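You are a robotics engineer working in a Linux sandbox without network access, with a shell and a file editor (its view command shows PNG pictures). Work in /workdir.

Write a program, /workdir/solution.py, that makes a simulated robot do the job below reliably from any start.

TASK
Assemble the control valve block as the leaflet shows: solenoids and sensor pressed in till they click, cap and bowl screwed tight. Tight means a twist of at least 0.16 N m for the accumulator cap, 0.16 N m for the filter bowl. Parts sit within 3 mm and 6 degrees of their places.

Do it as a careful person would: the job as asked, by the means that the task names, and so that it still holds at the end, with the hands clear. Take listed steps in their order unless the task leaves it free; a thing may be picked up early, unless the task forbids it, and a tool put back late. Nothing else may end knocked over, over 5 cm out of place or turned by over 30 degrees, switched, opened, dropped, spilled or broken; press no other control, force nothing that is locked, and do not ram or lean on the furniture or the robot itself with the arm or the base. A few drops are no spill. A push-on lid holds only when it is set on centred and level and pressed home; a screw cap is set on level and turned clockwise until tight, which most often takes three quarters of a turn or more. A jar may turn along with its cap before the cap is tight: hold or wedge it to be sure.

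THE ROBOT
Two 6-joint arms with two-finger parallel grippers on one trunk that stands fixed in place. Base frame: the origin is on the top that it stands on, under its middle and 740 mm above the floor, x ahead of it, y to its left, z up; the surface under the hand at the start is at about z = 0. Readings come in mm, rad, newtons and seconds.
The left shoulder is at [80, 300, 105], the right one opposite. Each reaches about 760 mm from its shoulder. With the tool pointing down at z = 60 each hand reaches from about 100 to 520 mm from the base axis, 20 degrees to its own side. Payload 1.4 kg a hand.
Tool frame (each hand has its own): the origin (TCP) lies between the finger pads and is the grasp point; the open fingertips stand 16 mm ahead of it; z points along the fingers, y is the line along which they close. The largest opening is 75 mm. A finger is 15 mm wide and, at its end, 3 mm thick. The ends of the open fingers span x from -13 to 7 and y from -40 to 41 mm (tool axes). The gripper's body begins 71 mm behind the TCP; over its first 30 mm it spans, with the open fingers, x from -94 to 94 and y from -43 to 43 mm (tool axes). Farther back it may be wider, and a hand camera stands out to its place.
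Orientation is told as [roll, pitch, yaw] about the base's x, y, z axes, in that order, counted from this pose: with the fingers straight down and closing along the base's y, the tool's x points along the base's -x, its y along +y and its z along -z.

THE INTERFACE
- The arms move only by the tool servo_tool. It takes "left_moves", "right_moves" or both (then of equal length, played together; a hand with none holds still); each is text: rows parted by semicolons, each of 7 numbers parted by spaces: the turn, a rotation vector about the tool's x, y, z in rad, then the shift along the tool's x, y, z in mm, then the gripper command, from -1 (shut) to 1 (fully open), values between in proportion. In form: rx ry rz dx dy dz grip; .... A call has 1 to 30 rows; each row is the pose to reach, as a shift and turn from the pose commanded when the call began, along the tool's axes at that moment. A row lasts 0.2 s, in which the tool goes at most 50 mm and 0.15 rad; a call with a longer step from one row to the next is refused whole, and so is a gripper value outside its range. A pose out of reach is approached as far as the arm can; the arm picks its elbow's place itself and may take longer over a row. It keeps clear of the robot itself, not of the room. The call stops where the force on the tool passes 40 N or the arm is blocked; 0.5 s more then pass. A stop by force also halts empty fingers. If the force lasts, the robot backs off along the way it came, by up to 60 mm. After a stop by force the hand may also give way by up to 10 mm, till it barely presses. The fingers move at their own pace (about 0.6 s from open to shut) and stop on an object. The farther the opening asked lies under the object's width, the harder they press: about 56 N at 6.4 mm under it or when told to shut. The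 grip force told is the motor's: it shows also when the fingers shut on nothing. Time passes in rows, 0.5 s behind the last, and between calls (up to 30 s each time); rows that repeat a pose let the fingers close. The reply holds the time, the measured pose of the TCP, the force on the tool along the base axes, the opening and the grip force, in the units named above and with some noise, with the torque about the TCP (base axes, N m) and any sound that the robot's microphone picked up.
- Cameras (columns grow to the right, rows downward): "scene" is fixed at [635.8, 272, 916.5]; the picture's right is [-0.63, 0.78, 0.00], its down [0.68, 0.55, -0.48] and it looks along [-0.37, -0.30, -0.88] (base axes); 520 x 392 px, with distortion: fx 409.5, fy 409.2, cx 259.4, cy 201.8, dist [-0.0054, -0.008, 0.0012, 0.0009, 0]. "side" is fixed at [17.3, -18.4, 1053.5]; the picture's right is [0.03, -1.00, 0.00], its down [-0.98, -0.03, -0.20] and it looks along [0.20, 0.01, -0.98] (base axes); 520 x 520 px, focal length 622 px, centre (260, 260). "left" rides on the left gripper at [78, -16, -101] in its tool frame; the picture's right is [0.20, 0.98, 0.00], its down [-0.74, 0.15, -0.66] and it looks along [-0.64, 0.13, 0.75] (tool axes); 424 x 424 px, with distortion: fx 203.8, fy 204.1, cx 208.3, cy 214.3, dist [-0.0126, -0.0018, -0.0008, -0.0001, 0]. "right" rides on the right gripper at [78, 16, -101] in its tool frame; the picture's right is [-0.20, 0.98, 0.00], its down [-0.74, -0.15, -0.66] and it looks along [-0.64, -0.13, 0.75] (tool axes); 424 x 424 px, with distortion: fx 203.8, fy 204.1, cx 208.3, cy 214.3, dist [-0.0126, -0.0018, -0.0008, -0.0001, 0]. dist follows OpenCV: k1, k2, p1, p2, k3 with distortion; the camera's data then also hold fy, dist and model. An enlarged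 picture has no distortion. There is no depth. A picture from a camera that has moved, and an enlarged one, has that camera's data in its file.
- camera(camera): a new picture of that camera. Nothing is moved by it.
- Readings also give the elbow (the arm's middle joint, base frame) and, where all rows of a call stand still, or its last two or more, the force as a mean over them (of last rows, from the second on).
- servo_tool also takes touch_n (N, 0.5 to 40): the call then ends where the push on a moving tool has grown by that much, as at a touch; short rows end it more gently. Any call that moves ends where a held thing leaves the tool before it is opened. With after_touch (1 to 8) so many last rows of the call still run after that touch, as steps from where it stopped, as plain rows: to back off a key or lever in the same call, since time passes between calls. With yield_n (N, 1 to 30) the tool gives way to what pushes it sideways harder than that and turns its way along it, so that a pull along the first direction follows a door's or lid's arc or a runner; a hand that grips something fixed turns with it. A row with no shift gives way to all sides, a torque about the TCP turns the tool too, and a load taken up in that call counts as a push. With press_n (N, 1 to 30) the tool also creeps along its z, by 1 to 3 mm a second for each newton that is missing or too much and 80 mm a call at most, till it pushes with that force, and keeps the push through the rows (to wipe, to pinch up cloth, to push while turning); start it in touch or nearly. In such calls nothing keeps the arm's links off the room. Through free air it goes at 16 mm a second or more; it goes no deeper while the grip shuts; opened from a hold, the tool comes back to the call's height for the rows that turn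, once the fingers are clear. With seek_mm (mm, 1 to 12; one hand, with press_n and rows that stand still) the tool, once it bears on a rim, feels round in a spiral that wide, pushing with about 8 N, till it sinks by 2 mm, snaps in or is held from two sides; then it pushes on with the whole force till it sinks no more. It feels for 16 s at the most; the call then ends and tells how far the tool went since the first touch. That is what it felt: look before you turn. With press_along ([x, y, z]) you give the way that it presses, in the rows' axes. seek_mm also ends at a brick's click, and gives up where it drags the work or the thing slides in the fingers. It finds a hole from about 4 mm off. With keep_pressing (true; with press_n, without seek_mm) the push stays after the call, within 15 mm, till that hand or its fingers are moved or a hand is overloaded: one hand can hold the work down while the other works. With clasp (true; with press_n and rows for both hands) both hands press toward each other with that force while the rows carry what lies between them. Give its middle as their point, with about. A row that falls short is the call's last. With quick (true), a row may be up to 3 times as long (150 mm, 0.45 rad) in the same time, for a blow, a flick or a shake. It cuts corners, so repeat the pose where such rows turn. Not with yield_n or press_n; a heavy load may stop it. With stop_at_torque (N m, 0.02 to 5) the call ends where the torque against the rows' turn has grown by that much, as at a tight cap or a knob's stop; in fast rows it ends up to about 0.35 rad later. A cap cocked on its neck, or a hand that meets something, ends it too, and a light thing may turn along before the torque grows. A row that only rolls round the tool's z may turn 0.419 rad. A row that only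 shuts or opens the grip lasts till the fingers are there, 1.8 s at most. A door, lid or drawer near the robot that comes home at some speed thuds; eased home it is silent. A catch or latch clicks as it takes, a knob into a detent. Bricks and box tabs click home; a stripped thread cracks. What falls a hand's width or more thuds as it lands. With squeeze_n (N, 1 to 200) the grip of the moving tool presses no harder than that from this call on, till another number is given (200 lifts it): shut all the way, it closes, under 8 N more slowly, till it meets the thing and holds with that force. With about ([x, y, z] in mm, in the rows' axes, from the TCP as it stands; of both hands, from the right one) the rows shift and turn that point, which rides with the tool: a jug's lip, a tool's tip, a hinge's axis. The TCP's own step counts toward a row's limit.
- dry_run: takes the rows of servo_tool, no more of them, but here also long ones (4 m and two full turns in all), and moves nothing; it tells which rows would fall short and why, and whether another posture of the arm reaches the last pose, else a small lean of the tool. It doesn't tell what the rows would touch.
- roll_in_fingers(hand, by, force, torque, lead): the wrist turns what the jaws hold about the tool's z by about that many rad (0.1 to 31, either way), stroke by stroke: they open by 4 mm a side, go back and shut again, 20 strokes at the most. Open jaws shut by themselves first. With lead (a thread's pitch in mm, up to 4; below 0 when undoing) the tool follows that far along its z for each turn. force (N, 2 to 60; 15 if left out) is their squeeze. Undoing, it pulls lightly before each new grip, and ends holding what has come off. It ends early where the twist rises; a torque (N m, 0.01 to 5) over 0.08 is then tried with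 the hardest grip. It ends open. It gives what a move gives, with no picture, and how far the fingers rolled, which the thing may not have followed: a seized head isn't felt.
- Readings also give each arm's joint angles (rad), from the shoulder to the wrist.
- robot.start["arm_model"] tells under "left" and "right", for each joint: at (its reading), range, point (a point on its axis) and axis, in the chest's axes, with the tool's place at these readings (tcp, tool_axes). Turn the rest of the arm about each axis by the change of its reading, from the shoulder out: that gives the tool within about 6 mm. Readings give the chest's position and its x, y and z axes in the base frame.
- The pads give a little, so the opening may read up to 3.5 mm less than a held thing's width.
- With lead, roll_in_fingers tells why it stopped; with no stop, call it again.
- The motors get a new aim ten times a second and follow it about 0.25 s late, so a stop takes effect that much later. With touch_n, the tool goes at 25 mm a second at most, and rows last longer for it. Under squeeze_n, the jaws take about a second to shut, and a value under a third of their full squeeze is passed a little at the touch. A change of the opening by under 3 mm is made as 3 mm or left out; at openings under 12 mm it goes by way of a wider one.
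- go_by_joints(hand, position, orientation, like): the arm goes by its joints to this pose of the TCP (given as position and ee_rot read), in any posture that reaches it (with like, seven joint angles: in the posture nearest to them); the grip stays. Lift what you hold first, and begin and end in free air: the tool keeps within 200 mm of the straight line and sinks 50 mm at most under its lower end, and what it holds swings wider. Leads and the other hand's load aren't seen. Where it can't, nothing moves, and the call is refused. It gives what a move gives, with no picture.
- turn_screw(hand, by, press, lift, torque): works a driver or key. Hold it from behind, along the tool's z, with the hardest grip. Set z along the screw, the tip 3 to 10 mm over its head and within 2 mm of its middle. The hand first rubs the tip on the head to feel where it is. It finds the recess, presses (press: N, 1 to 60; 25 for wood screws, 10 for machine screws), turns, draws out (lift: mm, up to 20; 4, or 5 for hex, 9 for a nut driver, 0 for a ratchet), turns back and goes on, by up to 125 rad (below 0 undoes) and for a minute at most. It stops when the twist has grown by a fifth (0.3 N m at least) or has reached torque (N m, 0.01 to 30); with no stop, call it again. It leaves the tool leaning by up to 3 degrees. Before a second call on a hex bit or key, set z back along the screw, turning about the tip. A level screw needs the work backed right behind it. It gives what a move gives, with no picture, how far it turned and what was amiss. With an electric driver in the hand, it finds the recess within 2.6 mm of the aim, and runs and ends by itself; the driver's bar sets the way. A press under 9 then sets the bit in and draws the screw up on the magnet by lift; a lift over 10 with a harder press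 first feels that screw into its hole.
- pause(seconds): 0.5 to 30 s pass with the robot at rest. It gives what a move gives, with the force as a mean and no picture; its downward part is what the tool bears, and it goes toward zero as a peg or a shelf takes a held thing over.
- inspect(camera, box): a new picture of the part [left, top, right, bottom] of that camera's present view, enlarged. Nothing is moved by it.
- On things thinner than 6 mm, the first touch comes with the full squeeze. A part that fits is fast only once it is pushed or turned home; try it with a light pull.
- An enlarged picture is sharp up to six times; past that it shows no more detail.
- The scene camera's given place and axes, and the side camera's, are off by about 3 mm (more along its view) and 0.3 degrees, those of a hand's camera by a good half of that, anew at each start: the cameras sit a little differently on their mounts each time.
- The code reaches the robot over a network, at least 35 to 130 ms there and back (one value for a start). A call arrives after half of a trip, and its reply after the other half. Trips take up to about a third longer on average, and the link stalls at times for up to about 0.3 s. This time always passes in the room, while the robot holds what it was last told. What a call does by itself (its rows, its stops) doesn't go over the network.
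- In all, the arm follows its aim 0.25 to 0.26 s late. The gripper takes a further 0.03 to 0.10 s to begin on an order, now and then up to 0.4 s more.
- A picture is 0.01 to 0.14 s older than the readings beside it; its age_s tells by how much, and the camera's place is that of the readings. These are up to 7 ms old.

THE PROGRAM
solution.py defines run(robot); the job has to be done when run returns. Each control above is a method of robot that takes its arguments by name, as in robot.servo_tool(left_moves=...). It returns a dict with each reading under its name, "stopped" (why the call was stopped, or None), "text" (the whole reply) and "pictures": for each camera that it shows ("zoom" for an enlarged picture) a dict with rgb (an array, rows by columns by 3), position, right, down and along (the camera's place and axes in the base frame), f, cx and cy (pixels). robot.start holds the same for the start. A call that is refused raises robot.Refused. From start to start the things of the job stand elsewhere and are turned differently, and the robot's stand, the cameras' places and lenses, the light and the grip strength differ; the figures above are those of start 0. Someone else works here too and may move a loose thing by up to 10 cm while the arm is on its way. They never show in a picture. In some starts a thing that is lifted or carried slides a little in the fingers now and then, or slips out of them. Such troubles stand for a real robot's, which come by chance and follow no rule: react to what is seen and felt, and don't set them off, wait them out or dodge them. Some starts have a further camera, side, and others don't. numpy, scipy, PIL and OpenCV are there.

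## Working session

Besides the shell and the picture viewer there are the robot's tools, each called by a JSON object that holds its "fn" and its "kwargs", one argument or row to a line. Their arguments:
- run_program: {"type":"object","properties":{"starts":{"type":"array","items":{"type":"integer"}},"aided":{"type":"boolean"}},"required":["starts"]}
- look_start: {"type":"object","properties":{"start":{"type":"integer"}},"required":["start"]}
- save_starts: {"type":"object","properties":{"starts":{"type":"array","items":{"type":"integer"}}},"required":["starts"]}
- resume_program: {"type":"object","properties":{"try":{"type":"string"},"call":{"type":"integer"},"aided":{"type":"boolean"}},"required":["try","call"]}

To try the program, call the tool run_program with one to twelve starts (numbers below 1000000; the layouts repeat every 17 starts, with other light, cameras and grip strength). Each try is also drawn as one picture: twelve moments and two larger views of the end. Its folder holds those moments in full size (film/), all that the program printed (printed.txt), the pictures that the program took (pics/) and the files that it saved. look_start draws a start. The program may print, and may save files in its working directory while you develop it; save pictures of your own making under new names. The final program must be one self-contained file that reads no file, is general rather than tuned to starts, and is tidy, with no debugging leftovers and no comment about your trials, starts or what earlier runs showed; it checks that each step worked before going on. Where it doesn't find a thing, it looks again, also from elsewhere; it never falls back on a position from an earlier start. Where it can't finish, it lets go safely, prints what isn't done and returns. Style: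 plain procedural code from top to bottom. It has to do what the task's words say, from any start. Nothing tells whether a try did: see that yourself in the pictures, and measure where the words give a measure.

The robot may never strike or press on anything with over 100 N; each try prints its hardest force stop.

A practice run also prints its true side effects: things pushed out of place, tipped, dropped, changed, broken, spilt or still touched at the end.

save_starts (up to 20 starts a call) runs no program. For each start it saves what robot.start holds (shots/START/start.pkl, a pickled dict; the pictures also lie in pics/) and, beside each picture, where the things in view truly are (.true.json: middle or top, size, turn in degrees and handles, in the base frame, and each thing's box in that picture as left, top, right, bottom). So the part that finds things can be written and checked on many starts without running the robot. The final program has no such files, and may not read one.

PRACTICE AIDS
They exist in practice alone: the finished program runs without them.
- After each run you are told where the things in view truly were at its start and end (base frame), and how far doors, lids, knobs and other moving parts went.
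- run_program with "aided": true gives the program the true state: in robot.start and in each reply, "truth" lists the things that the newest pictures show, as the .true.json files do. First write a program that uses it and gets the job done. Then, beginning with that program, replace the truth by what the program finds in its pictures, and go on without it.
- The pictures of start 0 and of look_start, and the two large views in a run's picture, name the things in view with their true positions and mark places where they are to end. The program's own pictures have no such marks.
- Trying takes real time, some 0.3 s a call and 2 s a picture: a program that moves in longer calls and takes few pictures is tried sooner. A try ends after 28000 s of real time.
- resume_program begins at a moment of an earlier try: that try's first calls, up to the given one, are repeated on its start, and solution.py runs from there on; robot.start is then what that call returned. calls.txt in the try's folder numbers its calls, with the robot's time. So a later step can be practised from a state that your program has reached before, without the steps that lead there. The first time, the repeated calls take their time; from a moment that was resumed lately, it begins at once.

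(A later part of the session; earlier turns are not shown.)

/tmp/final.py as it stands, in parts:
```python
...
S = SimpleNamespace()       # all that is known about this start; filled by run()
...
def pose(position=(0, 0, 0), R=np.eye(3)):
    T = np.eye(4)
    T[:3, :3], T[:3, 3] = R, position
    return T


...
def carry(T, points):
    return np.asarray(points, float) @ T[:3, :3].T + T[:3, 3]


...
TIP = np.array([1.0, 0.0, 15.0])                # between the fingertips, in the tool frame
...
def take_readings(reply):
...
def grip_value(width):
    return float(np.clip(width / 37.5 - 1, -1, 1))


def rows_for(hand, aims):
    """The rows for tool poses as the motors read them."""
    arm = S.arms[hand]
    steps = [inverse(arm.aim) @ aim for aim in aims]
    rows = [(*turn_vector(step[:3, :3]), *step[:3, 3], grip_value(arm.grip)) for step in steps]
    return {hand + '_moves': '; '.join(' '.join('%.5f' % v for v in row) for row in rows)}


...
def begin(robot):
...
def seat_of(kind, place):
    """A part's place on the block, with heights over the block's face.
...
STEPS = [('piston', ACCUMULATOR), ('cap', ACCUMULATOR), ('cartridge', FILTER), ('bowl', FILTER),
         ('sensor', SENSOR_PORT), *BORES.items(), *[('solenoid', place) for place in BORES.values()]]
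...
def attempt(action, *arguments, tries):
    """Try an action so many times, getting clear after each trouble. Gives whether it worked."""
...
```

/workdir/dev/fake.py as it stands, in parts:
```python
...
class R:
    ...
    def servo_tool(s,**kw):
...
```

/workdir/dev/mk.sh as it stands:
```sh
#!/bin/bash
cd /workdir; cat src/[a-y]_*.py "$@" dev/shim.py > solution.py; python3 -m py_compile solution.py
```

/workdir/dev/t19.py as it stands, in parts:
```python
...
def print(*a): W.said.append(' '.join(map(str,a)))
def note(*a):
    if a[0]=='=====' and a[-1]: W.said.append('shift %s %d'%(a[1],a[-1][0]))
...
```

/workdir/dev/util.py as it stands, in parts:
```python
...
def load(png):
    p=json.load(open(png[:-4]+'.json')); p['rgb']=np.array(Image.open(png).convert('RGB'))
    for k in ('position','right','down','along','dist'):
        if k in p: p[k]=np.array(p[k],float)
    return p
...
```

View /tmp/a.png

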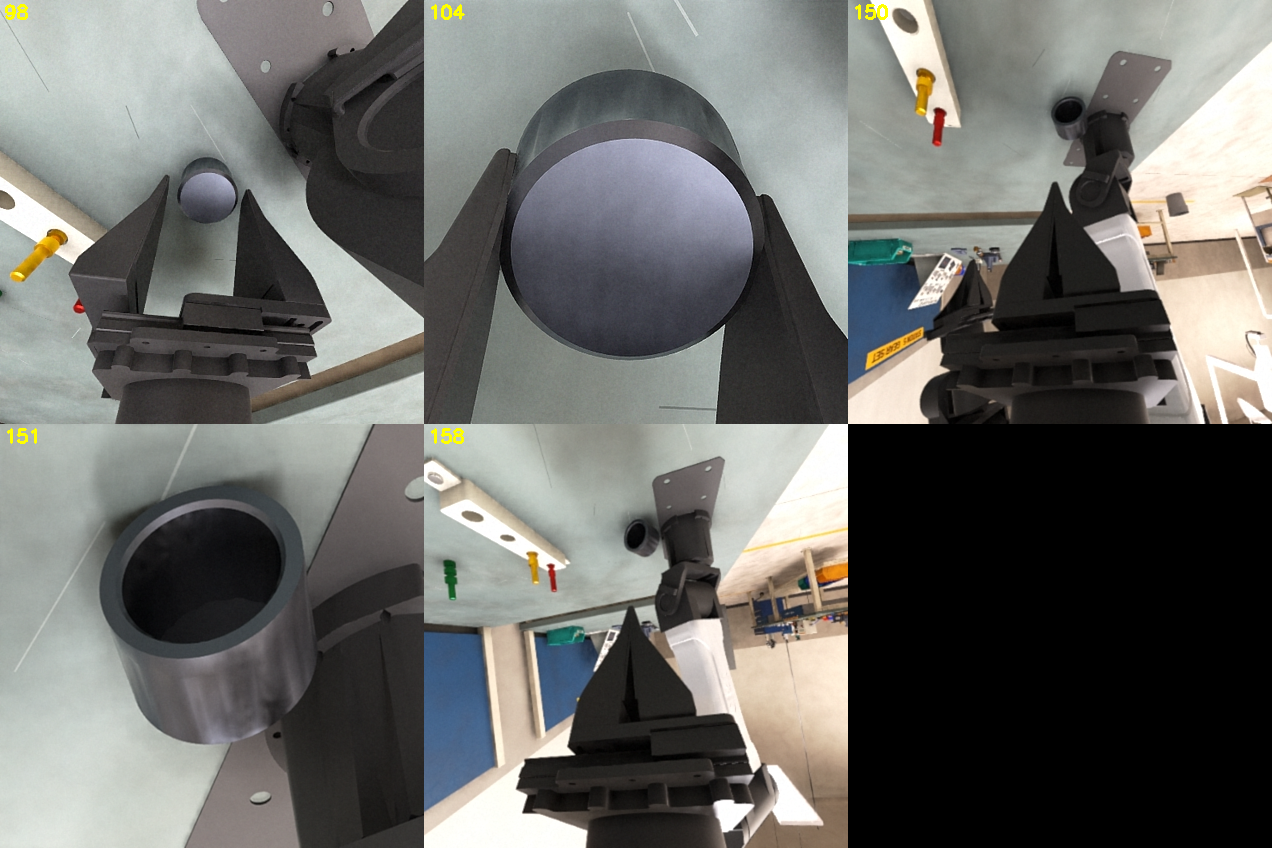

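```bash
cd /workdir; python3 - <<'E'
import pickle,numpy as np
np.set_printoptions(precision=1,suppress=True,linewidth=200)
log=pickle.load(open('runs/035_start86/log.pkl','rb'))
for n,name,kw,r,dt in log[101:108]:
    print(n,name,r.get('t'),r.get('left_position'),r.get('left_grip_width'),r.get('stopped'))
    if name=='servo_tool': print('    ',kw['left_moves'][:1500].replace(';','\n     '))
print(log[105][3]['text'][:1200])
E
grep -h "left the tool" runs/*/notes.txt | cut -c1-70
```

```text
101 servo_tool 153.3 [154.8, 281.0, 27.6] 52.6 None
     0.00131 -0.00209 -0.00177 0.70759 0.30784 -0.01946 0.41333
      -0.00843 -0.00185 -0.00626 0.29450 0.65452 -1.43744 0.41333
      -0.00843 -0.00185 -0.00626 0.29450 0.65452 -1.43744 0.41333
      0.00909 -0.00237 0.00185 1.03500 0.02752 1.11056 0.41333
      0.00909 -0.00237 0.00185 1.03500 0.02752 1.11056 0.41333
      -0.00454 -0.00193 -0.00447 0.46025 0.51635 -0.86952 0.41333
      -0.00454 -0.00193 -0.00447 0.46025 0.51635 -0.86952 0.41333
      0.00520 -0.00222 0.00004 0.87164 0.16801 0.54604 0.41333
      0.00520 -0.00222 0.00004 0.87164 0.16801 0.54604 0.41333
      -0.00064 -0.00204 -0.00267 0.62531 0.37751 -0.30257 0.41333
      -0.00064 -0.00204 -0.00267 0.62531 0.37751 -0.30257 0.41333
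      0.00131 -0.00209 -0.00177 0.70759 0.30784 -0.01946 0.41333
      0.00131 -0.00209 -0.00177 0.70759 0.30784 -0.01946 0.41333
102 servo_tool 155.2 [154.6, 280.8, 27.6] 38.1 None
     0.00000 0.00000 0.00000 0.00000 0.00000 0.00000 -1.00000
      0.00000 0.00000 0.00000 0.00000 0.00000 0.00000 -1.00000
103 servo_tool 156.6 [155.3, 281.1, 66.3] 38.1 None
     -0.00113 -0.00093 0.00071 1.40401 -0.50025 -6.48221 -1.00000
      -0.00128 -0.00120 0.00085 3.86028 -0.98349 -19.54571 -1.00000
      -0.00124 -0.00128 0.00087 6.29183 -1.40927 -32.61737 -1.00000
      -0.00122 -0.00132 0.00087 7.51149 -1.62024 -39.15254 -1.00000
104 inspect None None None None
105 servo_tool 158.3 [281.3, 209.1, 119.1] 0.0 stopped in row 6 (left hand): the held thing left the tool; the commanded pose is now the measured one
     0.00573 -0.00382 0.00126 2.91000 -1.14712 -19.69018 -1.00000
      0.01392 -0.01046 0.00312 4.06013 -8.33335 -53.48285 -1.00000
      0.00699 -0.00238 0.00171 -20.87853 -39.18956 -57.50642 -1.00000
      0.00267 0.00374 -0.00116 -41.80176 -72.09678 -60.96190 -1.00000
      0.00550 0.00616 -0.00760 -47.80042 -111.46211 -62.01699 -1.00000
      0.00805 0.00861 -0.01380 -47.87029 -151.30042 -61.95930 -1.00000
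      0.01033 0.01109 -0.01977 -42.19405 -190.72204 -60.84231 -1.00000
      0.01236 0.01357 -0.02553 -31.39849 -229.02201 -58.79832 -1.00000
      0.01415 0.01604 -0.03108 -15.96210 -265.64669 -55.92876 -1.00000
      0.01574 0.01847 -0.03643 3.60899 -300.17508 -52.33719 -1.00000
      0.01647 0.01967 -0.03904 14.73333 -316.59399 -50.31137 -1.00000
106 servo_tool 159.1 [281.4, 209.4, 119.1] 0.0 None
     0.00000 0.00000 0.00000 0.00000 0.00000 0.00000 -1.00000
107 servo_tool 160.1 [281.4, 209.2, 139.5] 0.0 None
     0.00221 -0.00204 -0.00093 1.72375 -0.16138 -10.46631 -1.00000
      0.00222 -0.00205 -0.00093 3.70553 -0.50031 -20.88499 -1.00000
t: 158.3
left_position: [281.3, 209.1, 119.1]
left_ee_rot: [-0.024, 0.201, 0.641]
left_contact_force: [-1.8, 0.3, -1.0]
left_wrist_torque: [0.03, -0.04, -0.05]
left_grip_width: 0.0
left_grasp_force: 45.0
left_joint angles: [0.148, 0.079, 0.0, 1.817, 1.37, 1.412, 0.784]
left_elbow: [99.8, 294.0, 368.2]
right_position: [253.3, -484.7, 167.3]
right_ee_rot: [0.01, -0.325, -0.78]
right_contact_force: [0.5, 0.8, -0.5]
right_wrist_torque: [0.01, -0.02, 0.0]
right_grip_width: 0.0
right_grasp_force: 40.8
right_joint angles: [-0.768, -0.138, 0.0, 1.78, 1.175, 1.566, 0.012]
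right_elbow: [47.9, -289.0, 367.0]
left joints allow a turn about the tool's z of: [2.967, -1.222]
chest position: [-0.0, -0.1, 105.1]
chest axes: [[1.0, 0.0, 0.0], [0.0, 1.0, 0.0], [0.0, 0.0, 1.0]]
stopped in row 6 (left hand): the held thing left the tool; the commanded pose is now the measured one
138    !! stopped in row 1 (left hand): the held thing left the tool; 
138 turn 8.40 lag [-26.13   6.85  -1.63  36.56  98.67 -13.43] [-0.04 -
204    !! stopped in row 1 (left hand): the held thing left the tool; 
204 turn 10.80 lag [-27.81   5.45  -1.22  26.47 106.12 -13.06] [ 0.   
686    !! stopped in row 4 (left hand): the held thing left the tool; 
821    !! stopped in row 4 (right hand): the held thing left the tool;
104    !! stopped in row 4 (right hand): the held thing left the tool;
762    !! stopped in row 4 (right hand): the held thing left the tool;
89    !! stopped in row 8 (left hand): the held thing left the tool; t
105    !! stopped in row 6 (left hand): the held thing left the tool; 
```

```bash
cd /workdir; grep -l "left the tool" runs/*/notes.txt; python3 - <<'E'
import pickle,glob,re,numpy as np
for f in sorted(glob.glob('runs/*/log.pkl')):
    if f<'runs/015': continue
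    try: log=pickle.load(open(f,'rb'))
    except Exception as e: continue
    for i,(n,name,kw,r,dt) in enumerate(log):
        if r.get('stopped') and 'left the tool' in r['stopped']:
            h='left' if 'left_moves' in kw else 'right'
            prev=[l for l in log[:i] if l[1]=='servo_tool'][-1]
            print(f,n,r['stopped'][:20],len(kw[h+'_moves'].split(';')),prev[3][h+'_position'],'->',r[h+'_position'])
E
grep -h "search" runs/0[1-3]*/notes.txt | grep " 135 " | wc -l; grep -c "search" runs/0[23]*/notes.txt | grep -v ":0"; ls -d runs/0[23]* | wc -l
```

```text
runs/015_start3/notes.txt
runs/023_start37/notes.txt
runs/029_start55/notes.txt
runs/035_start80/notes.txt
runs/035_start86/notes.txt
runs/015_start3/log.pkl 138 stopped in row 1 (le 1 [350.8, 222.6, 84.3] -> [367.4, 217.4, 85.1]
runs/015_start3/log.pkl 204 stopped in row 1 (le 1 [350.5, 222.7, 84.0] -> [369.1, 218.8, 84.7]
runs/023_start37/log.pkl 686 stopped in row 4 (le 9 [222.4, -46.0, 73.8] -> [252.9, 0.0, 121.5]
runs/023_start37/log.pkl 821 stopped in row 4 (ri 4 [302.7, -71.8, 35.8] -> [303.0, -71.6, 73.5]
runs/029_start55/log.pkl 104 stopped in row 4 (ri 4 [173.1, 25.5, 31.9] -> [173.7, 24.5, 68.4]
runs/029_start55/log.pkl 762 stopped in row 4 (ri 4 [212.6, -169.3, 41.3] -> [212.2, -169.1, 80.8]
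runs/035_start80/log.pkl 89 stopped in row 8 (le 15 [96.3, 163.6, 67.1] -> [124.4, 33.6, 115.5]
runs/035_start86/log.pkl 105 stopped in row 6 (le 11 [155.3, 281.1, 66.3] -> [281.3, 209.1, 119.1]
29
runs/020_start25/notes.txt:1
runs/020_start27/notes.txt:1
runs/023_start37/notes.txt:2
runs/023_start48/notes.txt:1
runs/029_start52/notes.txt:1
runs/029_start55/notes.txt:2
runs/029_start61/notes.txt:3
runs/029_start63/notes.txt:1
runs/029_start64/notes.txt:1
runs/031_start61/notes.txt:2
runs/031_start63/notes.txt:1
runs/035_start80/notes.txt:1
runs/035_start86/notes.txt:2
55
```

```bash
cd /workdir; cat > dev/e12.py <<'E'

# practice harness: lets parts fall on purpose, to test the recovery on real falls
_rng = np.random.default_rng()
_due, _done = {}, set()
_send, _take2, _check_hold = send, take, check_hold
def take(hand, part, pick):
    _due.clear()
    if id(part) not in _done and _rng.random() < _CHANCE:
        _done.add(id(part)); _due[id(part)] = int(_rng.choice([1, 2, 3, 5, 6, 7, 8, 9, 10, 12]))
    _take2(hand, part, pick)
def send(hand, aims, pushing=False):
    arm = S.arms[hand]
    if arm.held is not None and id(arm.held) in _due:
        k = _due[id(arm.held)]
        if k >= len(aims):
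            _due[id(arm.held)] -= len(aims)
        elif carry(arm.read, TIP)[2] < 200 and np.linalg.norm(aims[-1][:3, 3] - arm.aim[:3, 3]) > 25:
            del _due[id(arm.held)]
            aims = (list(aims) + [aims[-1]] * 3)[:k + 3]
            rows = rows_for(hand, aims)[hand + '_moves'].split('; ')
            rows = rows[:k] + [r.rsplit(' ', 1)[0] + ' %.4f' % grip_value(arm.width + 14) for r in rows[k:]]
            take_readings(S.robot.servo_tool(**{hand + '_moves': '; '.join(rows)}))
            arm.aim = aims[-1]
            note('DROP', arm.held.kind, 'from about', aims[min(k + 1, len(aims) - 1)][:3, 3])
            _send(hand, [arm.aim] * 3)
            return _send(hand, [arm.aim] * 3)
        else:
            del _due[id(arm.held)]
    return _send(hand, aims, pushing)
_CHANCE = 0.6
def screw_tight(seat, level): pass
def run(robot):
    begin(robot)
    seats = [seat_of(kind, place) for kind, place in STEPS]
    if attempt(survey, tries=2):
        for seat in seats:
            if not attempt(fit_part, seat, tries=5):
                note('FAILED', seat.kind, seat.part.last, None if seat.part.pose is None else seat.part.pose[:3, 2])
                print('FAILED', seat.kind)
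                if S.arms[S.working].held is not None: break
                seat.part.fitted = True
    attempt(park, S.working, tries=2)
_print = print
def print(*a, **k):
    if not (a and a[0] == 'Trouble:'): _print(*a, **k)
E
sh dev/mk.sh dev/e12.py
```

```text
(no output)
```

{"fn": "run_program", "kwargs": {
  "starts": [1,2,3,5,10,12,13,15]
}}

```text
start 1: the program ran to its end; ended at 1961 s after 1345 calls; force stops 0; side effects: none; picture: runs/036_start1/film.png
truly, at the start (base frame, mm): green valve spool middle [392.0, 228.0, 28.0], turned 86.0 degrees; red valve spool middle [260.0, 275.0, 32.0], turned -90.0 degrees; blue valve spool middle [181.0, -50.0, 28.0], turned 37.0 degrees; yellow valve spool middle [260.0, 235.0, 32.0], turned -90.0 degrees; accumulator piston middle [440.0, -107.0, 17.0], turned -96.0 degrees; filter cartridge middle [477.0, 26.0, 23.0], turned 7.0 degrees; shift solenoid middle [131.0, -43.0, 27.0], turned 178.0 degrees; shift solenoid middle [186.0, 6.0, 27.0], turned -8.0 degrees; shift solenoid middle [300.0, -247.0, 27.0], turned 148.0 degrees; shift solenoid middle [431.0, -25.0, 27.0], turned 94.0 degrees; accumulator cap middle [154.0, 283.0, 14.0], turned 144.0 degrees; filter bowl middle [126.0, 19.0, 26.0], turned 81.0 degrees; pressure sensor middle [167.0, -238.0, 22.0], turned 153.0 degrees; small seal box middle [635.0, -470.0, 24.0], turned -92.0 degrees; small seal bin middle [653.0, -470.0, 38.0], turned -91.0 degrees; leaflet middle [639.0, 20.0, 133.0], turned -99.0 degrees
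truly, at the end (base frame, mm): green valve spool middle [278.0, 31.0, 44.0], turned 47.0 degrees; red valve spool middle [278.0, -23.0, 44.0], turned 56.0 degrees; blue valve spool middle [278.0, -77.0, 44.0], turned 75.0 degrees; yellow valve spool middle [278.0, -131.0, 44.0], turned -143.0 degrees; accumulator piston middle [340.0, 25.0, 61.0], turned -74.0 degrees; filter cartridge middle [340.0, -58.0, 79.0], turned 9.0 degrees; shift solenoid middle [278.0, -23.0, 77.0], turned 163.0 degrees; shift solenoid middle [278.0, 31.0, 77.0], turned 8.0 degrees; shift solenoid middle [278.0, -131.0, 77.0], turned 98.0 degrees; shift solenoid middle [278.0, -77.0, 77.0], turned 53.0 degrees; accumulator cap middle [225.0, 268.0, 23.0], turned 44.0 degrees; filter bowl middle [340.0, -58.0, 88.0], turned 72.0 degrees; pressure sensor middle [468.0, -444.0, 10.0], turned -8.0 degrees; small seal box middle [635.0, -470.0, 24.0], turned -92.0 degrees; small plug box middle [635.0, -600.0, 24.0], turned -90.0 degrees; small seal bin middle [653.0, -470.0, 38.0], turned -91.0 degrees
FAILED cap
FAILED sensor

start 2: the program ran to its end; ended at 1836 s after 1224 calls; force stops 0; side effects: none; picture: runs/036_start2/film.png
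truly, at the start (base frame, mm): green valve spool middle [445.0, 89.0, 28.0], turned -59.0 degrees; red valve spool middle [260.0, 375.0, 32.0], turned -90.0 degrees; blue valve spool middle [336.0, 274.0, 28.0], turned -1.0 degrees; yellow valve spool middle [260.0, 335.0, 32.0], turned -90.0 degrees; accumulator piston middle [178.0, 152.0, 17.0], turned -48.0 degrees; filter cartridge middle [526.0, 359.0, 23.0], turned 41.0 degrees; shift solenoid middle [335.0, -129.0, 27.0], turned -61.0 degrees; shift solenoid middle [432.0, -57.0, 27.0], turned -170.0 degrees; shift solenoid middle [103.0, -43.0, 27.0], turned 63.0 degrees; shift solenoid middle [91.0, -147.0, 27.0], turned 106.0 degrees; accumulator cap middle [442.0, 38.0, 14.0], turned -95.0 degrees; filter bowl middle [335.0, 453.0, 26.0], turned 145.0 degrees; pressure sensor middle [179.0, 41.0, 22.0], turned 3.0 degrees; small seal box middle [635.0, -370.0, 24.0], turned -92.0 degrees; small seal bin middle [653.0, -370.0, 38.0], turned -91.0 degrees; small plug box middle [635.0, -500.0, 24.0], turned -90.0 degrees
truly, at the end (base frame, mm): green valve spool middle [278.0, 131.0, 44.0], turned -42.0 degrees; red valve spool middle [278.0, 77.0, 44.0], turned -127.0 degrees; blue valve spool middle [278.0, 23.0, 44.0], turned 166.0 degrees; yellow valve spool middle [278.0, -31.0, 44.0], turned -22.0 degrees; accumulator piston middle [340.0, 125.0, 61.0], turned -71.0 degrees; shift solenoid middle [278.0, 23.0, 77.0], turned -49.0 degrees; shift solenoid middle [278.0, 131.0, 77.0], turned -52.0 degrees; shift solenoid middle [278.0, 77.0, 77.0], turned 57.0 degrees; shift solenoid middle [278.0, -31.0, 77.0], turned 143.0 degrees; accumulator cap middle [340.0, 125.0, 76.0], turned -47.0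 degrees; filter bowl middle [340.0, 42.0, 88.0], turned 56.0 degrees; pressure sensor middle [340.0, -32.0, 66.0], turned -40.0 degrees; small plug box middle [635.0, -500.0, 24.0], turned -90.0 degrees; small seal box middle [635.0, -370.0, 24.0], turned -92.0 degrees; small plug bin middle [653.0, -500.0, 38.0], turned -89.0 degrees

start 3: the program ran to its end; ended at 2665 s after 1662 calls; force stops 0; side effects: none; picture: runs/036_start3/film.png
truly, at the start (base frame, mm): green valve spool middle [143.0, 198.0, 28.0], turned -107.0 degrees; red valve spool middle [260.0, 475.0, 32.0], turned -90.0 degrees; blue valve spool middle [324.0, 368.0, 28.0], turned 77.0 degrees; yellow valve spool middle [260.0, 435.0, 32.0], turned -90.0 degrees; accumulator piston middle [387.0, 553.0, 17.0], turned 36.0 degrees; filter cartridge middle [186.0, 184.0, 23.0], turned -162.0 degrees; shift solenoid middle [208.0, -140.0, 27.0], turned -77.0 degrees; shift solenoid middle [400.0, 181.0, 27.0], turned 122.0 degrees; shift solenoid middle [305.0, -65.0, 27.0], turned -124.0 degrees; shift solenoid middle [221.0, -50.0, 27.0], turned 155.0 degrees; accumulator cap middle [465.0, 152.0, 14.0], turned 60.0 degrees; filter bowl middle [559.0, 492.0, 26.0], turned -144.0 degrees; pressure sensor middle [446.0, -119.0, 22.0], turned -78.0 degrees; small seal box middle [635.0, -270.0, 24.0], turned -92.0 degrees; small plug box middle [635.0, -400.0, 24.0], turned -90.0 degrees; small seal bin middle [653.0, -270.0, 38.0], turned -91.0 degrees
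truly, at the end (base frame, mm): green valve spool middle [278.0, 231.0, 44.0], turned -111.0 degrees; red valve spool middle [250.0, 470.0, 41.0], turned -83.0 degrees; blue valve spool middle [315.0, 401.0, 8.0], turned -117.0 degrees; yellow valve spool middle [224.0, 63.0, 11.0], turned -90.0 degrees; accumulator piston middle [321.0, 339.0, 12.0], turned -36.0 degrees; filter cartridge middle [340.0, 142.0, 79.0], turned -170.0 degrees; shift solenoid middle [278.0, 69.0, 77.0], turned -79.0 degrees; shift solenoid middle [278.0, 231.0, 77.0], turned 115.0 degrees; shift solenoid middle [278.0, 123.0, 77.0], turned -124.0 degrees; shift solenoid middle [278.0, 177.0, 77.0], turned 176.0 degrees; accumulator cap middle [456.0, 240.0, 14.0], turned -5.0 degrees; filter bowl middle [340.0, 142.0, 88.0], turned 166.0 degrees; pressure sensor middle [340.0, 68.0, 66.0], turned -52.0 degrees; small plug box middle [635.0, -400.0, 24.0], turned -90.0 degrees; small plug bin middle [653.0, -400.0, 38.0], turned -89.0 degrees
FAILED piston
FAILED cap
FAILED red
FAILED blue
FAILED yellow

start 5: the program ran to its end; ended at 1545 s after 1089 calls; force stops 0; side effects: none; picture: runs/036_start5/film.png
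truly, at the start (base frame, mm): green valve spool middle [463.0, 122.0, 28.0], turned 116.0 degrees; red valve spool middle [260.0, 375.0, 32.0], turned -90.0 degrees; blue valve spool middle [411.0, 189.0, 28.0], turned -116.0 degrees; yellow valve spool middle [260.0, 335.0, 32.0], turned -90.0 degrees; accumulator piston middle [360.0, 487.0, 17.0], turned -111.0 degrees; filter cartridge middle [463.0, 344.0, 23.0], turned -76.0 degrees; shift solenoid middle [253.0, -192.0, 27.0], turned -65.0 degrees; shift solenoid middle [212.0, 91.0, 27.0], turned -57.0 degrees; shift solenoid middle [314.0, -189.0, 27.0], turned 168.0 degrees; shift solenoid middle [474.0, -15.0, 27.0], turned 69.0 degrees; accumulator cap middle [183.0, 180.0, 14.0], turned 30.0 degrees; filter bowl middle [300.0, 213.0, 26.0], turned 103.0 degrees; pressure sensor middle [399.0, 6.0, 22.0], turned 135.0 degrees; small seal box middle [635.0, -370.0, 24.0], turned -92.0 degrees; small seal bin middle [653.0, -370.0, 38.0], turned -91.0 degrees; leaflet middle [634.0, 71.0, 133.0], turned -94.0 degrees
truly, at the end (base frame, mm): green valve spool middle [278.0, 131.0, 44.0], turned 119.0 degrees; red valve spool middle [278.0, 77.0, 44.0], turned -146.0 degrees; blue valve spool middle [278.0, 23.0, 44.0], turned -160.0 degrees; yellow valve spool middle [278.0, -31.0, 44.0], turned 131.0 degrees; accumulator piston middle [340.0, 125.0, 61.0], turned 166.0 degrees; filter cartridge middle [340.0, 42.0, 79.0], turned 13.0 degrees; shift solenoid middle [278.0, 23.0, 77.0], turned -131.0 degrees; shift solenoid middle [278.0, 131.0, 77.0], turned -93.0 degrees; shift solenoid middle [278.0, -31.0, 77.0], turned 162.0 degrees; shift solenoid middle [278.0, 77.0, 77.0], turned -157.0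 degrees; accumulator cap middle [340.0, 125.0, 76.0], turned -9.0 degrees; filter bowl middle [340.0, 42.0, 88.0], turned 149.0 degrees; pressure sensor middle [340.0, -32.0, 66.0], turned 83.0 degrees; small plug box middle [635.0, -500.0, 24.0], turned -90.0 degrees; small seal box middle [635.0, -370.0, 24.0], turned -92.0 degrees; small plug bin middle [653.0, -500.0, 38.0], turned -89.0 degrees

start 10: the program ran to its end; ended at 2271 s after 1538 calls; force stops 0; side effects: none; picture: runs/036_start10/film.png
truly, at the start (base frame, mm): green valve spool middle [232.0, 125.0, 28.0], turned 71.0 degrees; red valve spool middle [260.0, 175.0, 32.0], turned -90.0 degrees; blue valve spool middle [420.0, -9.0, 28.0], turned 155.0 degrees; yellow valve spool middle [260.0, 135.0, 32.0], turned -90.0 degrees; accumulator piston middle [175.0, -98.0, 17.0], turned 144.0 degrees; filter cartridge middle [87.0, 26.0, 23.0], turned -35.0 degrees; shift solenoid middle [161.0, -205.0, 27.0], turned 106.0 degrees; shift solenoid middle [91.0, -455.0, 27.0], turned 106.0 degrees; shift solenoid middle [322.0, -325.0, 27.0], turned -52.0 degrees; shift solenoid middle [376.0, -519.0, 27.0], turned 36.0 degrees; accumulator cap middle [73.0, -95.0, 14.0], turned 4.0 degrees; filter bowl middle [358.0, 110.0, 26.0], turned -156.0 degrees; pressure sensor middle [232.0, -388.0, 22.0], turned -117.0 degrees; leaflet middle [602.0, -66.0, 133.0], turned -78.0 degrees; small seal box middle [635.0, -570.0, 24.0], turned -92.0 degrees; small seal bin middle [653.0, -570.0, 38.0], turned -91.0 degrees
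truly, at the end (base frame, mm): green valve spool middle [278.0, -69.0, 44.0], turned 102.0 degrees; red valve spool middle [300.0, 17.0, 5.0], turned 179.0 degrees; blue valve spool middle [278.0, -177.0, 44.0], turned 169.0 degrees; yellow valve spool middle [278.0, -231.0, 44.0], turned 137.0 degrees; accumulator piston middle [340.0, -75.0, 61.0], turned 136.0 degrees; filter cartridge middle [340.0, -158.0, 79.0], turned 58.0 degrees; shift solenoid middle [278.0, -69.0, 77.0], turned -158.0 degrees; shift solenoid middle [278.0, -177.0, 77.0], turned -71.0 degrees; shift solenoid middle [278.0, -123.0, 77.0], turned -68.0 degrees; shift solenoid middle [278.0, -231.0, 77.0], turned 66.0 degrees; accumulator cap middle [340.0, -75.0, 76.0], turned -17.0 degrees; filter bowl middle [501.0, -346.0, 23.0], turned 46.0 degrees; pressure sensor middle [456.0, -263.0, 10.0], turned 5.0 degrees; small seal box middle [635.0, -570.0, 24.0], turned -92.0 degrees; small seal bin middle [653.0, -570.0, 38.0], turned -91.0 degrees
FAILED bowl
FAILED sensor
FAILED red

start 12: the program ran to its end; ended at 2544 s after 1590 calls; force stops 0; side effects: none; picture: runs/036_start12/film.png
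truly, at the start (base frame, mm): green valve spool middle [415.0, -155.0, 28.0], turned -47.0 degrees; red valve spool middle [260.0, 175.0, 32.0], turned -90.0 degrees; blue valve spool middle [339.0, 106.0, 28.0], turned -38.0 degrees; yellow valve spool middle [260.0, 135.0, 32.0], turned -90.0 degrees; accumulator piston middle [111.0, 185.0, 17.0], turned 35.0 degrees; filter cartridge middle [459.0, 206.0, 23.0], turned 4.0 degrees; shift solenoid middle [125.0, -168.0, 27.0], turned 163.0 degrees; shift solenoid middle [481.0, -398.0, 27.0], turned -70.0 degrees; shift solenoid middle [169.0, -434.0, 27.0], turned 96.0 degrees; shift solenoid middle [453.0, -234.0, 27.0], turned 59.0 degrees; accumulator cap middle [144.0, 69.0, 14.0], turned 139.0 degrees; filter bowl middle [447.0, 125.0, 26.0], turned 25.0 degrees; pressure sensor middle [251.0, -370.0, 22.0], turned 98.0 degrees; leaflet middle [633.0, -130.0, 133.0], turned -82.0 degrees; small seal box middle [635.0, -570.0, 24.0], turned -92.0 degrees; small seal bin middle [653.0, -570.0, 38.0], turned -91.0 degrees
truly, at the end (base frame, mm): green valve spool middle [278.0, -69.0, 44.0], turned 157.0 degrees; red valve spool middle [278.0, -123.0, 44.0], turned -38.0 degrees; blue valve spool middle [278.0, -177.0, 44.0], turned -80.0 degrees; yellow valve spool middle [278.0, -231.0, 44.0], turned -11.0 degrees; accumulator piston middle [340.0, -75.0, 61.0], turned 16.0 degrees; filter cartridge middle [490.0, 90.0, 14.0], turned 51.0 degrees; shift solenoid middle [278.0, -69.0, 77.0], turned -140.0 degrees; shift solenoid middle [278.0, -231.0, 77.0], turned 12.0 degrees; shift solenoid middle [278.0, -177.0, 77.0], turned -118.0 degrees; shift solenoid middle [278.0, -123.0, 77.0], turned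 -149.0 degrees; accumulator cap middle [500.0, 29.0, 20.0], turned -172.0 degrees; filter bowl middle [340.0, -158.0, 88.0], turned 7.0 degrees; pressure sensor middle [340.0, -232.0, 66.0], turned 91.0 degrees; small seal box middle [635.0, -570.0, 24.0], turned -92.0 degrees; small seal bin middle [653.0, -570.0, 38.0], turned -91.0 degrees
FAILED cap
FAILED cartridge

start 13: the program ran to its end; ended at 1961 s after 1268 calls; force stops 0; side effects: none; picture: runs/036_start13/film.png
truly, at the start (base frame, mm): green valve spool middle [404.0, 234.0, 28.0], turned 156.0 degrees; red valve spool middle [260.0, 275.0, 32.0], turned -90.0 degrees; blue valve spool middle [125.0, 207.0, 28.0], turned -13.0 degrees; yellow valve spool middle [260.0, 235.0, 32.0], turned -90.0 degrees; accumulator piston middle [427.0, -110.0, 17.0], turned 8.0 degrees; filter cartridge middle [464.0, -58.0, 23.0], turned 88.0 degrees; shift solenoid middle [113.0, -98.0, 27.0], turned -136.0 degrees; shift solenoid middle [460.0, -352.0, 27.0], turned -33.0 degrees; shift solenoid middle [152.0, 11.0, 27.0], turned -172.0 degrees; shift solenoid middle [164.0, -62.0, 27.0], turned -95.0 degrees; accumulator cap middle [377.0, 285.0, 14.0], turned -66.0 degrees; filter bowl middle [200.0, 203.0, 26.0], turned -12.0 degrees; pressure sensor middle [416.0, -64.0, 22.0], turned -41.0 degrees; small seal box middle [635.0, -470.0, 24.0], turned -92.0 degrees; leaflet middle [623.0, -63.0, 133.0], turned -83.0 degrees; small seal bin middle [653.0, -470.0, 38.0], turned -91.0 degrees
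truly, at the end (base frame, mm): green valve spool middle [295.0, 46.0, 63.0], turned 35.0 degrees; red valve spool middle [278.0, -23.0, 44.0], turned -26.0 degrees; blue valve spool middle [278.0, -77.0, 44.0], turned -120.0 degrees; yellow valve spool middle [278.0, -131.0, 44.0], turned -152.0 degrees; accumulator piston middle [340.0, 25.0, 61.0], turned 11.0 degrees; filter cartridge middle [340.0, -58.0, 79.0], turned 163.0 degrees; shift solenoid middle [278.0, -77.0, 77.0], turned 159.0 degrees; shift solenoid middle [278.0, -131.0, 77.0], turned 47.0 degrees; shift solenoid middle [278.0, 31.0, 77.0], turned 165.0 degrees; shift solenoid middle [278.0, -23.0, 77.0], turned -102.0 degrees; accumulator cap middle [340.0, 25.0, 76.0], turned -88.0 degrees; filter bowl middle [340.0, -58.0, 88.0], turned -20.0 degrees; pressure sensor middle [466.0, 223.0, 10.0], turned -51.0 degrees; small seal box middle [635.0, -470.0, 24.0], turned -92.0 degrees; small plug box middle [635.0, -600.0, 24.0], turned -90.0 degrees; small seal bin middle [653.0, -470.0, 38.0], turned -91.0 degrees
FAILED sensor

start 15: the program ran to its end; ended at 1266 s after 896 calls; force stops 0; side effects: none; picture: runs/036_start15/film.png
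truly, at the start (base frame, mm): green valve spool middle [135.0, 437.0, 28.0], turned -20.0 degrees; red valve spool middle [260.0, 375.0, 32.0], turned -90.0 degrees; blue valve spool middle [328.0, -152.0, 28.0], turned -7.0 degrees; yellow valve spool middle [260.0, 335.0, 32.0], turned -90.0 degrees; accumulator piston middle [353.0, 249.0, 17.0], turned 99.0 degrees; filter cartridge middle [458.0, 50.0, 23.0], turned 0.0 degrees; shift solenoid middle [201.0, 88.0, 27.0], turned -53.0 degrees; shift solenoid middle [310.0, -102.0, 27.0], turned -165.0 degrees; shift solenoid middle [112.0, -143.0, 27.0], turned 110.0 degrees; shift solenoid middle [462.0, -219.0, 27.0], turned -39.0 degrees; accumulator cap middle [433.0, 355.0, 14.0], turned 0.0 degrees; filter bowl middle [453.0, 144.0, 26.0], turned 33.0 degrees; pressure sensor middle [233.0, 2.0, 22.0], turned -46.0 degrees; small seal box middle [635.0, -370.0, 24.0], turned -92.0 degrees; small seal bin middle [653.0, -370.0, 38.0], turned -91.0 degrees; small plug bin middle [653.0, -500.0, 38.0], turned -89.0 degrees
truly, at the end (base frame, mm): green valve spool middle [278.0, 131.0, 44.0], turned -146.0 degrees; blue valve spool middle [278.0, 23.0, 44.0], turned 3.0 degrees; yellow valve spool middle [278.0, -31.0, 44.0], turned -152.0 degrees; accumulator piston middle [340.0, 125.0, 61.0], turned 122.0 degrees; filter cartridge middle [340.0, 42.0, 79.0], turned -28.0 degrees; shift solenoid middle [278.0, 131.0, 77.0], turned 141.0 degrees; shift solenoid middle [278.0, 77.0, 77.0], turned 164.0 degrees; shift solenoid middle [278.0, 23.0, 77.0], turned -135.0 degrees; shift solenoid middle [278.0, -31.0, 77.0], turned -1.0 degrees; accumulator cap middle [340.0, 125.0, 76.0], turned -39.0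 degrees; filter bowl middle [340.0, 42.0, 88.0], turned 33.0 degrees; pressure sensor middle [340.0, -32.0, 66.0], turned -11.0 degrees; small plug box middle [635.0, -500.0, 24.0], turned -90.0 degrees; small seal box middle [635.0, -370.0, 24.0], turned -92.0 degrees; small plug bin middle [653.0, -500.0, 38.0], turned -89.0 degrees
```

```bash
cd /workdir; grep -c DROP runs/036*/notes.txt; for r in runs/036*; do echo $r; grep "DROP\|TROUBLE\|FAILED\|STALL" $r/notes.txt | grep -v "slipped out" | cut -c1-120 | awk '{k=$0; sub(/^[0-9]+ /,"",k); if (k==p) c++; else {if (c) printf " (x%d more)", c; printf "\n  %s", $0; c=0}; p=k} END {print ""}'; done
```

```text
runs/036_start1/notes.txt:4
runs/036_start10/notes.txt:9
runs/036_start12/notes.txt:10
runs/036_start13/notes.txt:6
runs/036_start15/notes.txt:5
runs/036_start2/notes.txt:7
runs/036_start3/notes.txt:6
runs/036_start5/notes.txt:7
runs/036_start1

  109 DROP cap from about [269.56 229.19 120.94]
  222 TROUBLE the cap is not where it was 
  237 TROUBLE the cap cannot be reached  (x2 more)
  249 FAILED cap [ 281.09 -180.18   12.63] [0.   0.94 0.33]
  352 DROP sensor from about [ 233.96 -198.49  124.28]
  475 TROUBLE the sensor does not stay upright  (x3 more)
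  817 FAILED sensor [ 464.33 -444.97   10.47] [-0.56 -0.83  0.  ]
  875 DROP red from about [277.78 -16.27 143.01]
  904 TROUBLE the red is not where it was 
  1250 DROP solenoid from about [ 289.91 -179.09  129.78]
runs/036_start10

  65 DROP piston from about [334.79 -77.55 124.32]
  217 DROP cartridge from about [119.78   2.34 118.05]
  315 DROP bowl from about [ 335.5  -159.71  164.05]
  347 TROUBLE the bowl cannot be reached  (x3 more)
  364 FAILED bowl [ 343.3  -263.83    9.69] [ 0.    1.   -0.06]
  381 DROP sensor from about [ 251.89 -370.26  121.33]
  507 TROUBLE the sensor does not stay upright  (x3 more)
  846 FAILED sensor [ 459.55 -264.62   10.45] [ 0.02 -1.    0.  ]
  907 DROP red from about [287.04 -78.39 142.02]
  931 TROUBLE the red cannot be reached  (x3 more)
  948 FAILED red [304.98  18.49   4.8 ] [ 0.01  1.   -0.  ]
  967 DROP blue from about [ 299.86 -155.86  191.54]
  1100 DROP yellow from about [315.52 -15.82 192.36]
  1185 TROUBLE the yellow does not sit in its place 
  1209 DROP solenoid from about [ 202.26 -158.78  124.96]
  1454 DROP solenoid from about [ 375.51 -422.01  123.95]
runs/036_start12

  123 DROP cap from about [322.84 -48.23 134.8 ]
  152 TROUBLE the cap cannot be reached  (x3 more)
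  185 FAILED cap [ 271.62 -270.59   13.04] [-0.  1.  0.]
  203 DROP cartridge from about [443.18  41.06 131.76]
  324 TROUBLE the cartridge was not found  (x3 more)
  693 FAILED cartridge [428.42  16.32 106.  ] None
  714 DROP bowl from about [414.45   3.55 150.76]
  786 DROP sensor from about [ 249.7  -371.83   81.8 ]
  853 DROP green from about [322.26 -73.24 171.59]
  990 DROP red from about [288.54  57.76 179.4 ]
  1092 DROP blue from about [328.81 118.45 107.71]
  1166 DROP yellow from about [319.78 -38.49 201.92]
  1228 TROUBLE the fingers missed the yellow 
  1379 DROP solenoid from about [ 419.89 -202.31  175.1 ]
  1484 DROP solenoid from about [ 239.7  -387.93  152.41]
runs/036_start13

  112 DROP cap from about [355.62  68.82 131.95]
  187 DROP cartridge from about [352.68 -57.23 124.14]
  380 DROP sensor from about [185.91 112.64  64.53]
  505 TROUBLE the sensor does not stay upright  (x1 more)
  647 FAILED sensor [464.   224.26  10.5 ] [-0.42 -0.91  0.  ]
  666 DROP green from about [268.1   23.29 140.35]
  690 DROP red from about [306.18  89.25 148.98]
  908 level 12.6 STALL
  920 level 12.7 STALL
  932 level 13.0 STALL
  943 level 13.4 STALL
  955 level 12.6 STALL
  968 level 12.9 STALL
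  969 TROUBLE the solenoid does not go in 
  1000 DROP solenoid from about [268.09  23.33 139.85]
  1057 level 12.7 STALL
  1073 level 12.4 STALL
  1086 level 12.6 STALL
  1098 level 12.8 STALL
runs/036_start15

  61 TROUBLE the piston is not where it was 
  193 DROP bowl from about [450.34 149.25  75.83]
  352 DROP red from about [312.1  250.43 135.08]
  567 DROP solenoid from about [206.88  98.34  74.34]
  724 DROP solenoid from about [282.43  35.9  128.05]
  836 DROP solenoid from about [ 460.33 -219.36   75.81]
runs/036_start2

  61 TROUBLE the piston is not where it was 
  127 DROP cap from about [433.8   40.87  71.55]
  231 DROP bowl from about [333.51 458.33  78.28]
  301 DROP sensor from about [161.49  36.42  76.71]
  461 DROP blue from about [337.01 198.33 195.32]
  592 DROP yellow from about [260.29 336.38 193.99]
  699 TROUBLE the yellow was not found 
  836 DROP solenoid from about [267.82 125.62 194.25]
  1166 DROP solenoid from about [  72.4  -150.03   83.15]
runs/036_start3

  64 DROP piston from about [396.23 344.58 119.2 ]
  117 TROUBLE the piston cannot be reached  (x3 more)
  135 FAILED piston [324.23 337.32  12.36] [0.58 0.81 0.01]
  152 DROP cap from about [339.32 224.81 122.24]
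  236 level 11.2 STALL
  253 level 11.4 STALL
  271 level 11.2 STALL
  285 level 11.4 STALL
  300 level 11.6 STALL
  313 level 11.7 STALL
  314 TROUBLE the cap does not go in 
  363 level 11.4 STALL
  378 level 11.8 STALL
  391 level 11.7 STALL
  407 level 11.8 STALL
  421 level 11.2 STALL (x1 more)
  436 TROUBLE the cap does not go in 
  550 level 11.3 STALL
  564 level 11.6 STALL
  578 level 11.4 STALL
  595 level 11.5 STALL
  608 level 11.6 STALL
  622 level 11.2 STALL
  623 TROUBLE the cap does not go in 
  636 FAILED cap [461.73 237.04  14.  ] [-0. -0.  1.]
  756 DROP sensor from about [ 447.29 -114.64   81.7 ]
  837 DROP green from about [276.53 231.19 128.62]
  910 DROP red from about [257.46 470.75  97.07]
  950 level -10.8 STALL
  963 level -9.8 STALL
  977 level -10.6 STALL
  993 level -5.9 STALL
  1007 level -6.0 STALL
  1019 level -5.8 STALL
  1020 TROUBLE the red does not go in 
  1129 TROUBLE the red was not found  (x2 more)
  1320 FAILED red [143.32  65.99  28.  ] None
  1337 TROUBLE the blue cannot be reached  (x4 more)
  1359 FAILED blue [318.46 399.12   7.96] [-0.89  0.45 -0.  ]
  1376 DROP yellow from about [230.18  61.13 128.05]
  1399 TROUBLE the yellow cannot be reached  (x3 more)
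  1416 FAILED yellow [226.57  61.14  11.02] [0.98 0.09 0.2 ]
  1501 TROUBLE the solenoid is not where it was 
runs/036_start5

  66 DROP piston from about [354.93 489.22  80.53]
  126 DROP cap from about [209.55 157.11 123.46]
  193 DROP cartridge from about [459.35 343.72  79.95]
  522 DROP yellow from about [324.58 231.24 191.1 ]
  700 DROP solenoid from about [271.89  77.17 155.57]
  847 DROP solenoid from about [ 307.31 -163.13  143.99]
  1002 DROP solenoid from about [ 288.43 -288.98  123.59]
```

```bash
cd /workdir; awk '$1>=381 && $1<=520' runs/036_start10/notes.txt | grep -v "settle\|like \|shift " | cut -c1-170 | head -90
```

```text
381 DROP sensor from about [ 251.89 -370.26  121.33]
382 TROUBLE the sensor slipped out of the fingers 
394 search sensor [ 270.67 -360.49  105.19] 135 5
394    candidate sensor merit 0.29 [ 220.  -414.3   10.5] [-0.56 -0.83  0.  ]
397 measure sensor moved [-1.33  0.02  0.42] at [ 218.67 -414.27   10.92] [-0.55 -0.83 -0.  ] share 0.63 121
397    other [ 218.84 -413.54   11.32] [-0.5  -0.86 -0.09] share 0.86 189
399 ===== sensor right [-0.78 -0.17  2.39  1.02  1.21 -1.84] [1, (array([145. , -26.3,   0. ]), np.float64(-1.1102230246251565e-15))]
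402 measure sensor moved [ 0.47  0.29 -0.05] at [ 219.31 -413.26   11.27] [-0.5  -0.86 -0.09] share 0.90 197
406 measure sensor moved [ 0.42 -0.38 -0.11] at [ 219.73 -413.64   11.16] [-0.5  -0.86 -0.1 ] share 0.94 192
408 width 16.4
410 hold change [ 0.61 -0.22 -0.02] [-0.26  0.05 -0.9 ] share 0.90 83 w 16.4
412 hold change [-0.19  0.82  0.19] [-0.    0.04 -0.01] share 0.93 87 w 16.4
413    lower [-0.28 -0.46 -0.38] lag 0.0 [-0.2  0.  -1. ]
414    lower [ 0.14  1.22 -2.5 ] lag 1.9 [0.1 2.  0.5]
415    lower [ 0.69  0.3  -6.47] lag 1.9 [ 0.4 -0.3  1.2]
416    lower [  0.65  -0.01 -10.55] lag 1.8 [ 0.   0.7 -0.5]
417    lower [  1.06   0.68 -11.64] lag 4.7 [-0.4 -0.4  3.3]
418    lower [  0.97   0.68 -11.95] lag 8.4 [ 0.4 -0.9  8.7]
418 set down [154.1    3.53  10.68] [-0.28 -0.96 -0.  ]
424 measure sensor moved [-0.46 -0.69  0.13] at [147.4  -19.76  10.6 ] [-0.29 -0.96 -0.  ] share 0.66 147
424    other [147.51 -19.39  10.58] [-0.28 -0.95 -0.1 ] share 0.90 201
427 ===== sensor left [ 1.38  0.46  1.67  1.    1.57 -0.48] [1, (array([145.  ,  43.65,   0.  ]), np.float64(-1.1102230246251565e-15))]
430 measure sensor moved [-0.69  0.15 -1.01] at [146.82 -19.24   9.57] [-0.28 -0.95 -0.1 ] share 0.92 190
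434 measure sensor moved [-0.61 -0.26 -0.13] at [147.71 -19.5    9.44] [-0.28 -0.95 -0.1 ] share 0.84 168
436 width 16.4
438 hold change [-0.2  -0.29  0.41] [ 0.07 -0.01  0.69] share 0.83 120 w 16.4
440 hold change [ 0.22  0.41 -0.16] [ 0.   -0.02  0.  ] share 0.80 117 w 16.4
441    lower [-0.86  1.05 -0.88] lag 0.0 [ 0.6  0.6 -0.4]
442    lower [ 0.74 -0.6  -3.25] lag 1.6 [-0.2  2.4 -0.2]
443    lower [ 0.8  -1.79 -7.19] lag 1.7 [1.  0.5 0.1]
444    lower [  0.69  -1.06 -11.65] lag 1.2 [-1.5 -0.7  1.3]
445    lower [  0.2   -1.06 -12.96] lag 3.9 [0.1 0.6 2.9]
446    lower [  0.31  -1.06 -13.26] lag 7.6 [ 0.4 -0.6  6.7]
446 set down [136.13  71.15   9.03] [ 0.31 -0.95  0.01]
452 measure sensor moved [ 0.58 -2.18 -1.91] at [143.48  49.53   8.56] [ 0.31 -0.95 -0.  ] share 0.63 129
452    other [143.08  50.73   8.89] [ 0.31 -0.95 -0.09] share 0.86 173
454 ===== sensor left [ 1.25  0.25  1.98  0.91  1.57 -0.  ] [1, (array([145.  , -96.42,   0.  ]), np.float64(-1.3500000000000003))]
457 measure sensor moved [-0.64  0.83  0.64] at [142.44  50.07   9.53] [ 0.31 -0.95 -0.09] share 0.90 188
461 measure sensor moved [-0.48  0.14 -0.16] at [143.46  50.21   9.38] [ 0.31 -0.95 -0.09] share 0.84 169
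463 width 16.5
465 hold change [ 0.04 -0.25 -0.17] [0.03 0.12 0.32] share 0.81 117 w 16.5
467 hold change [-0.46 -0.13 -0.2 ] [-0.    0.04 -0.04] share 0.83 118 w 16.5
468    lower [ 0.06  0.38 -0.1 ] lag 0.0 [ 0.1  0.2 -0.3]
469    lower [-0.22 -0.28 -2.39] lag 1.7 [-0.1  3.4 -0.1]
470    lower [ 0.48  0.56 -6.86] lag 1.2 [ 0.3 -1.2 -0.1]
471    lower [ -0.08  -0.58 -10.65] lag 1.4 [0.  2.1 0. ]
472    lower [  0.27  -0.54 -13.24] lag 2.9 [ 0.7 -1.   1.4]
473    lower [  0.16  -0.55 -13.34] lag 6.8 [-0.2 -1.6  4.3]
473 set down [172.15 -84.22   9.24] [-0.91 -0.41 -0.  ]
480 measure sensor moved [ 1.65  0.81 -0.14] at [150.76 -93.97  10.33] [-0.89 -0.45 -0.  ] share 0.71 162
480    other [150.95 -93.94  10.48] [-0.91 -0.42 -0.09] share 0.88 199
482    dry 19 9 left hand would fall short: row 17, 18, 19, 20, 21, 22, 23, 24, 25, 26, 27, 28 (row 17: joint 4, 6 at its end (1 is at the shoulder); short by 26.0 mm and
483 ===== sensor left [1.25 0.54 1.55 1.05 1.57 1.68] [1, (array([390.  ,  78.59,   0.  ]), np.float64(0.8999999999999984))]
486 measure sensor moved [ 0.4  -0.07 -0.81] at [151.34 -94.01   9.67] [-0.91 -0.41 -0.1 ] share 0.89 195
490 measure sensor moved [ 0.57 -0.04 -0.42] at [151.91 -94.04   9.25] [-0.9  -0.42 -0.09] share 0.92 203
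494 width 19.1
496 hold change [-0.4  -0.12 -0.24] [ 0.03  0.23 -0.33] share 0.91 118 w 19.1
498 hold change [0.02 0.02 0.07] [-0.03 -0.05  0.28] share 0.90 119 w 19.1
499    lower [-0.33  1.29 -2.11] lag 0.0 [-0.1  0.1 -1.6]
500    lower [ 0.67  0.18 -2.66] lag 3.5 [-1.   0.9 -0.9]
501    lower [ 0.92 -0.52 -6.55] lag 3.6 [-0.3 -0.4 -1. ]
502    lower [  0.47  -0.6  -10.32] lag 3.8 [ 0.6 -1.1  0.1]
503    lower [  1.09  -0.59 -12.2 ] lag 5.9 [ 0.8 -0.7  3. ]
504    lower [  1.2   -0.69 -12.28] lag 9.8 [ 2.5 -0.2  5. ]
504 set down [420.81  87.61  10.45] [-0.95 -0.3  -0.01]
507 TROUBLE the sensor does not stay upright 
512 measure sensor moved [-0.76  0.1   0.53] at [397.59  81.01  11.  ] [-0.96 -0.26 -0.  ] share 0.65 144
512    other [397.93  81.18  11.15] [-0.95 -0.31 -0.1 ] share 0.91 207
514 ===== sensor left [0.69 0.37 1.82 0.67 1.99 0.94] [1, (array([390.  , 183.62,   0.  ]), np.float64(-1.1102230246251565e-15))]
517 measure sensor moved [ 0.53  0.13 -0.06] at [398.46  81.31  11.1 ] [-0.95 -0.31 -0.1 ] share 0.91 197
```

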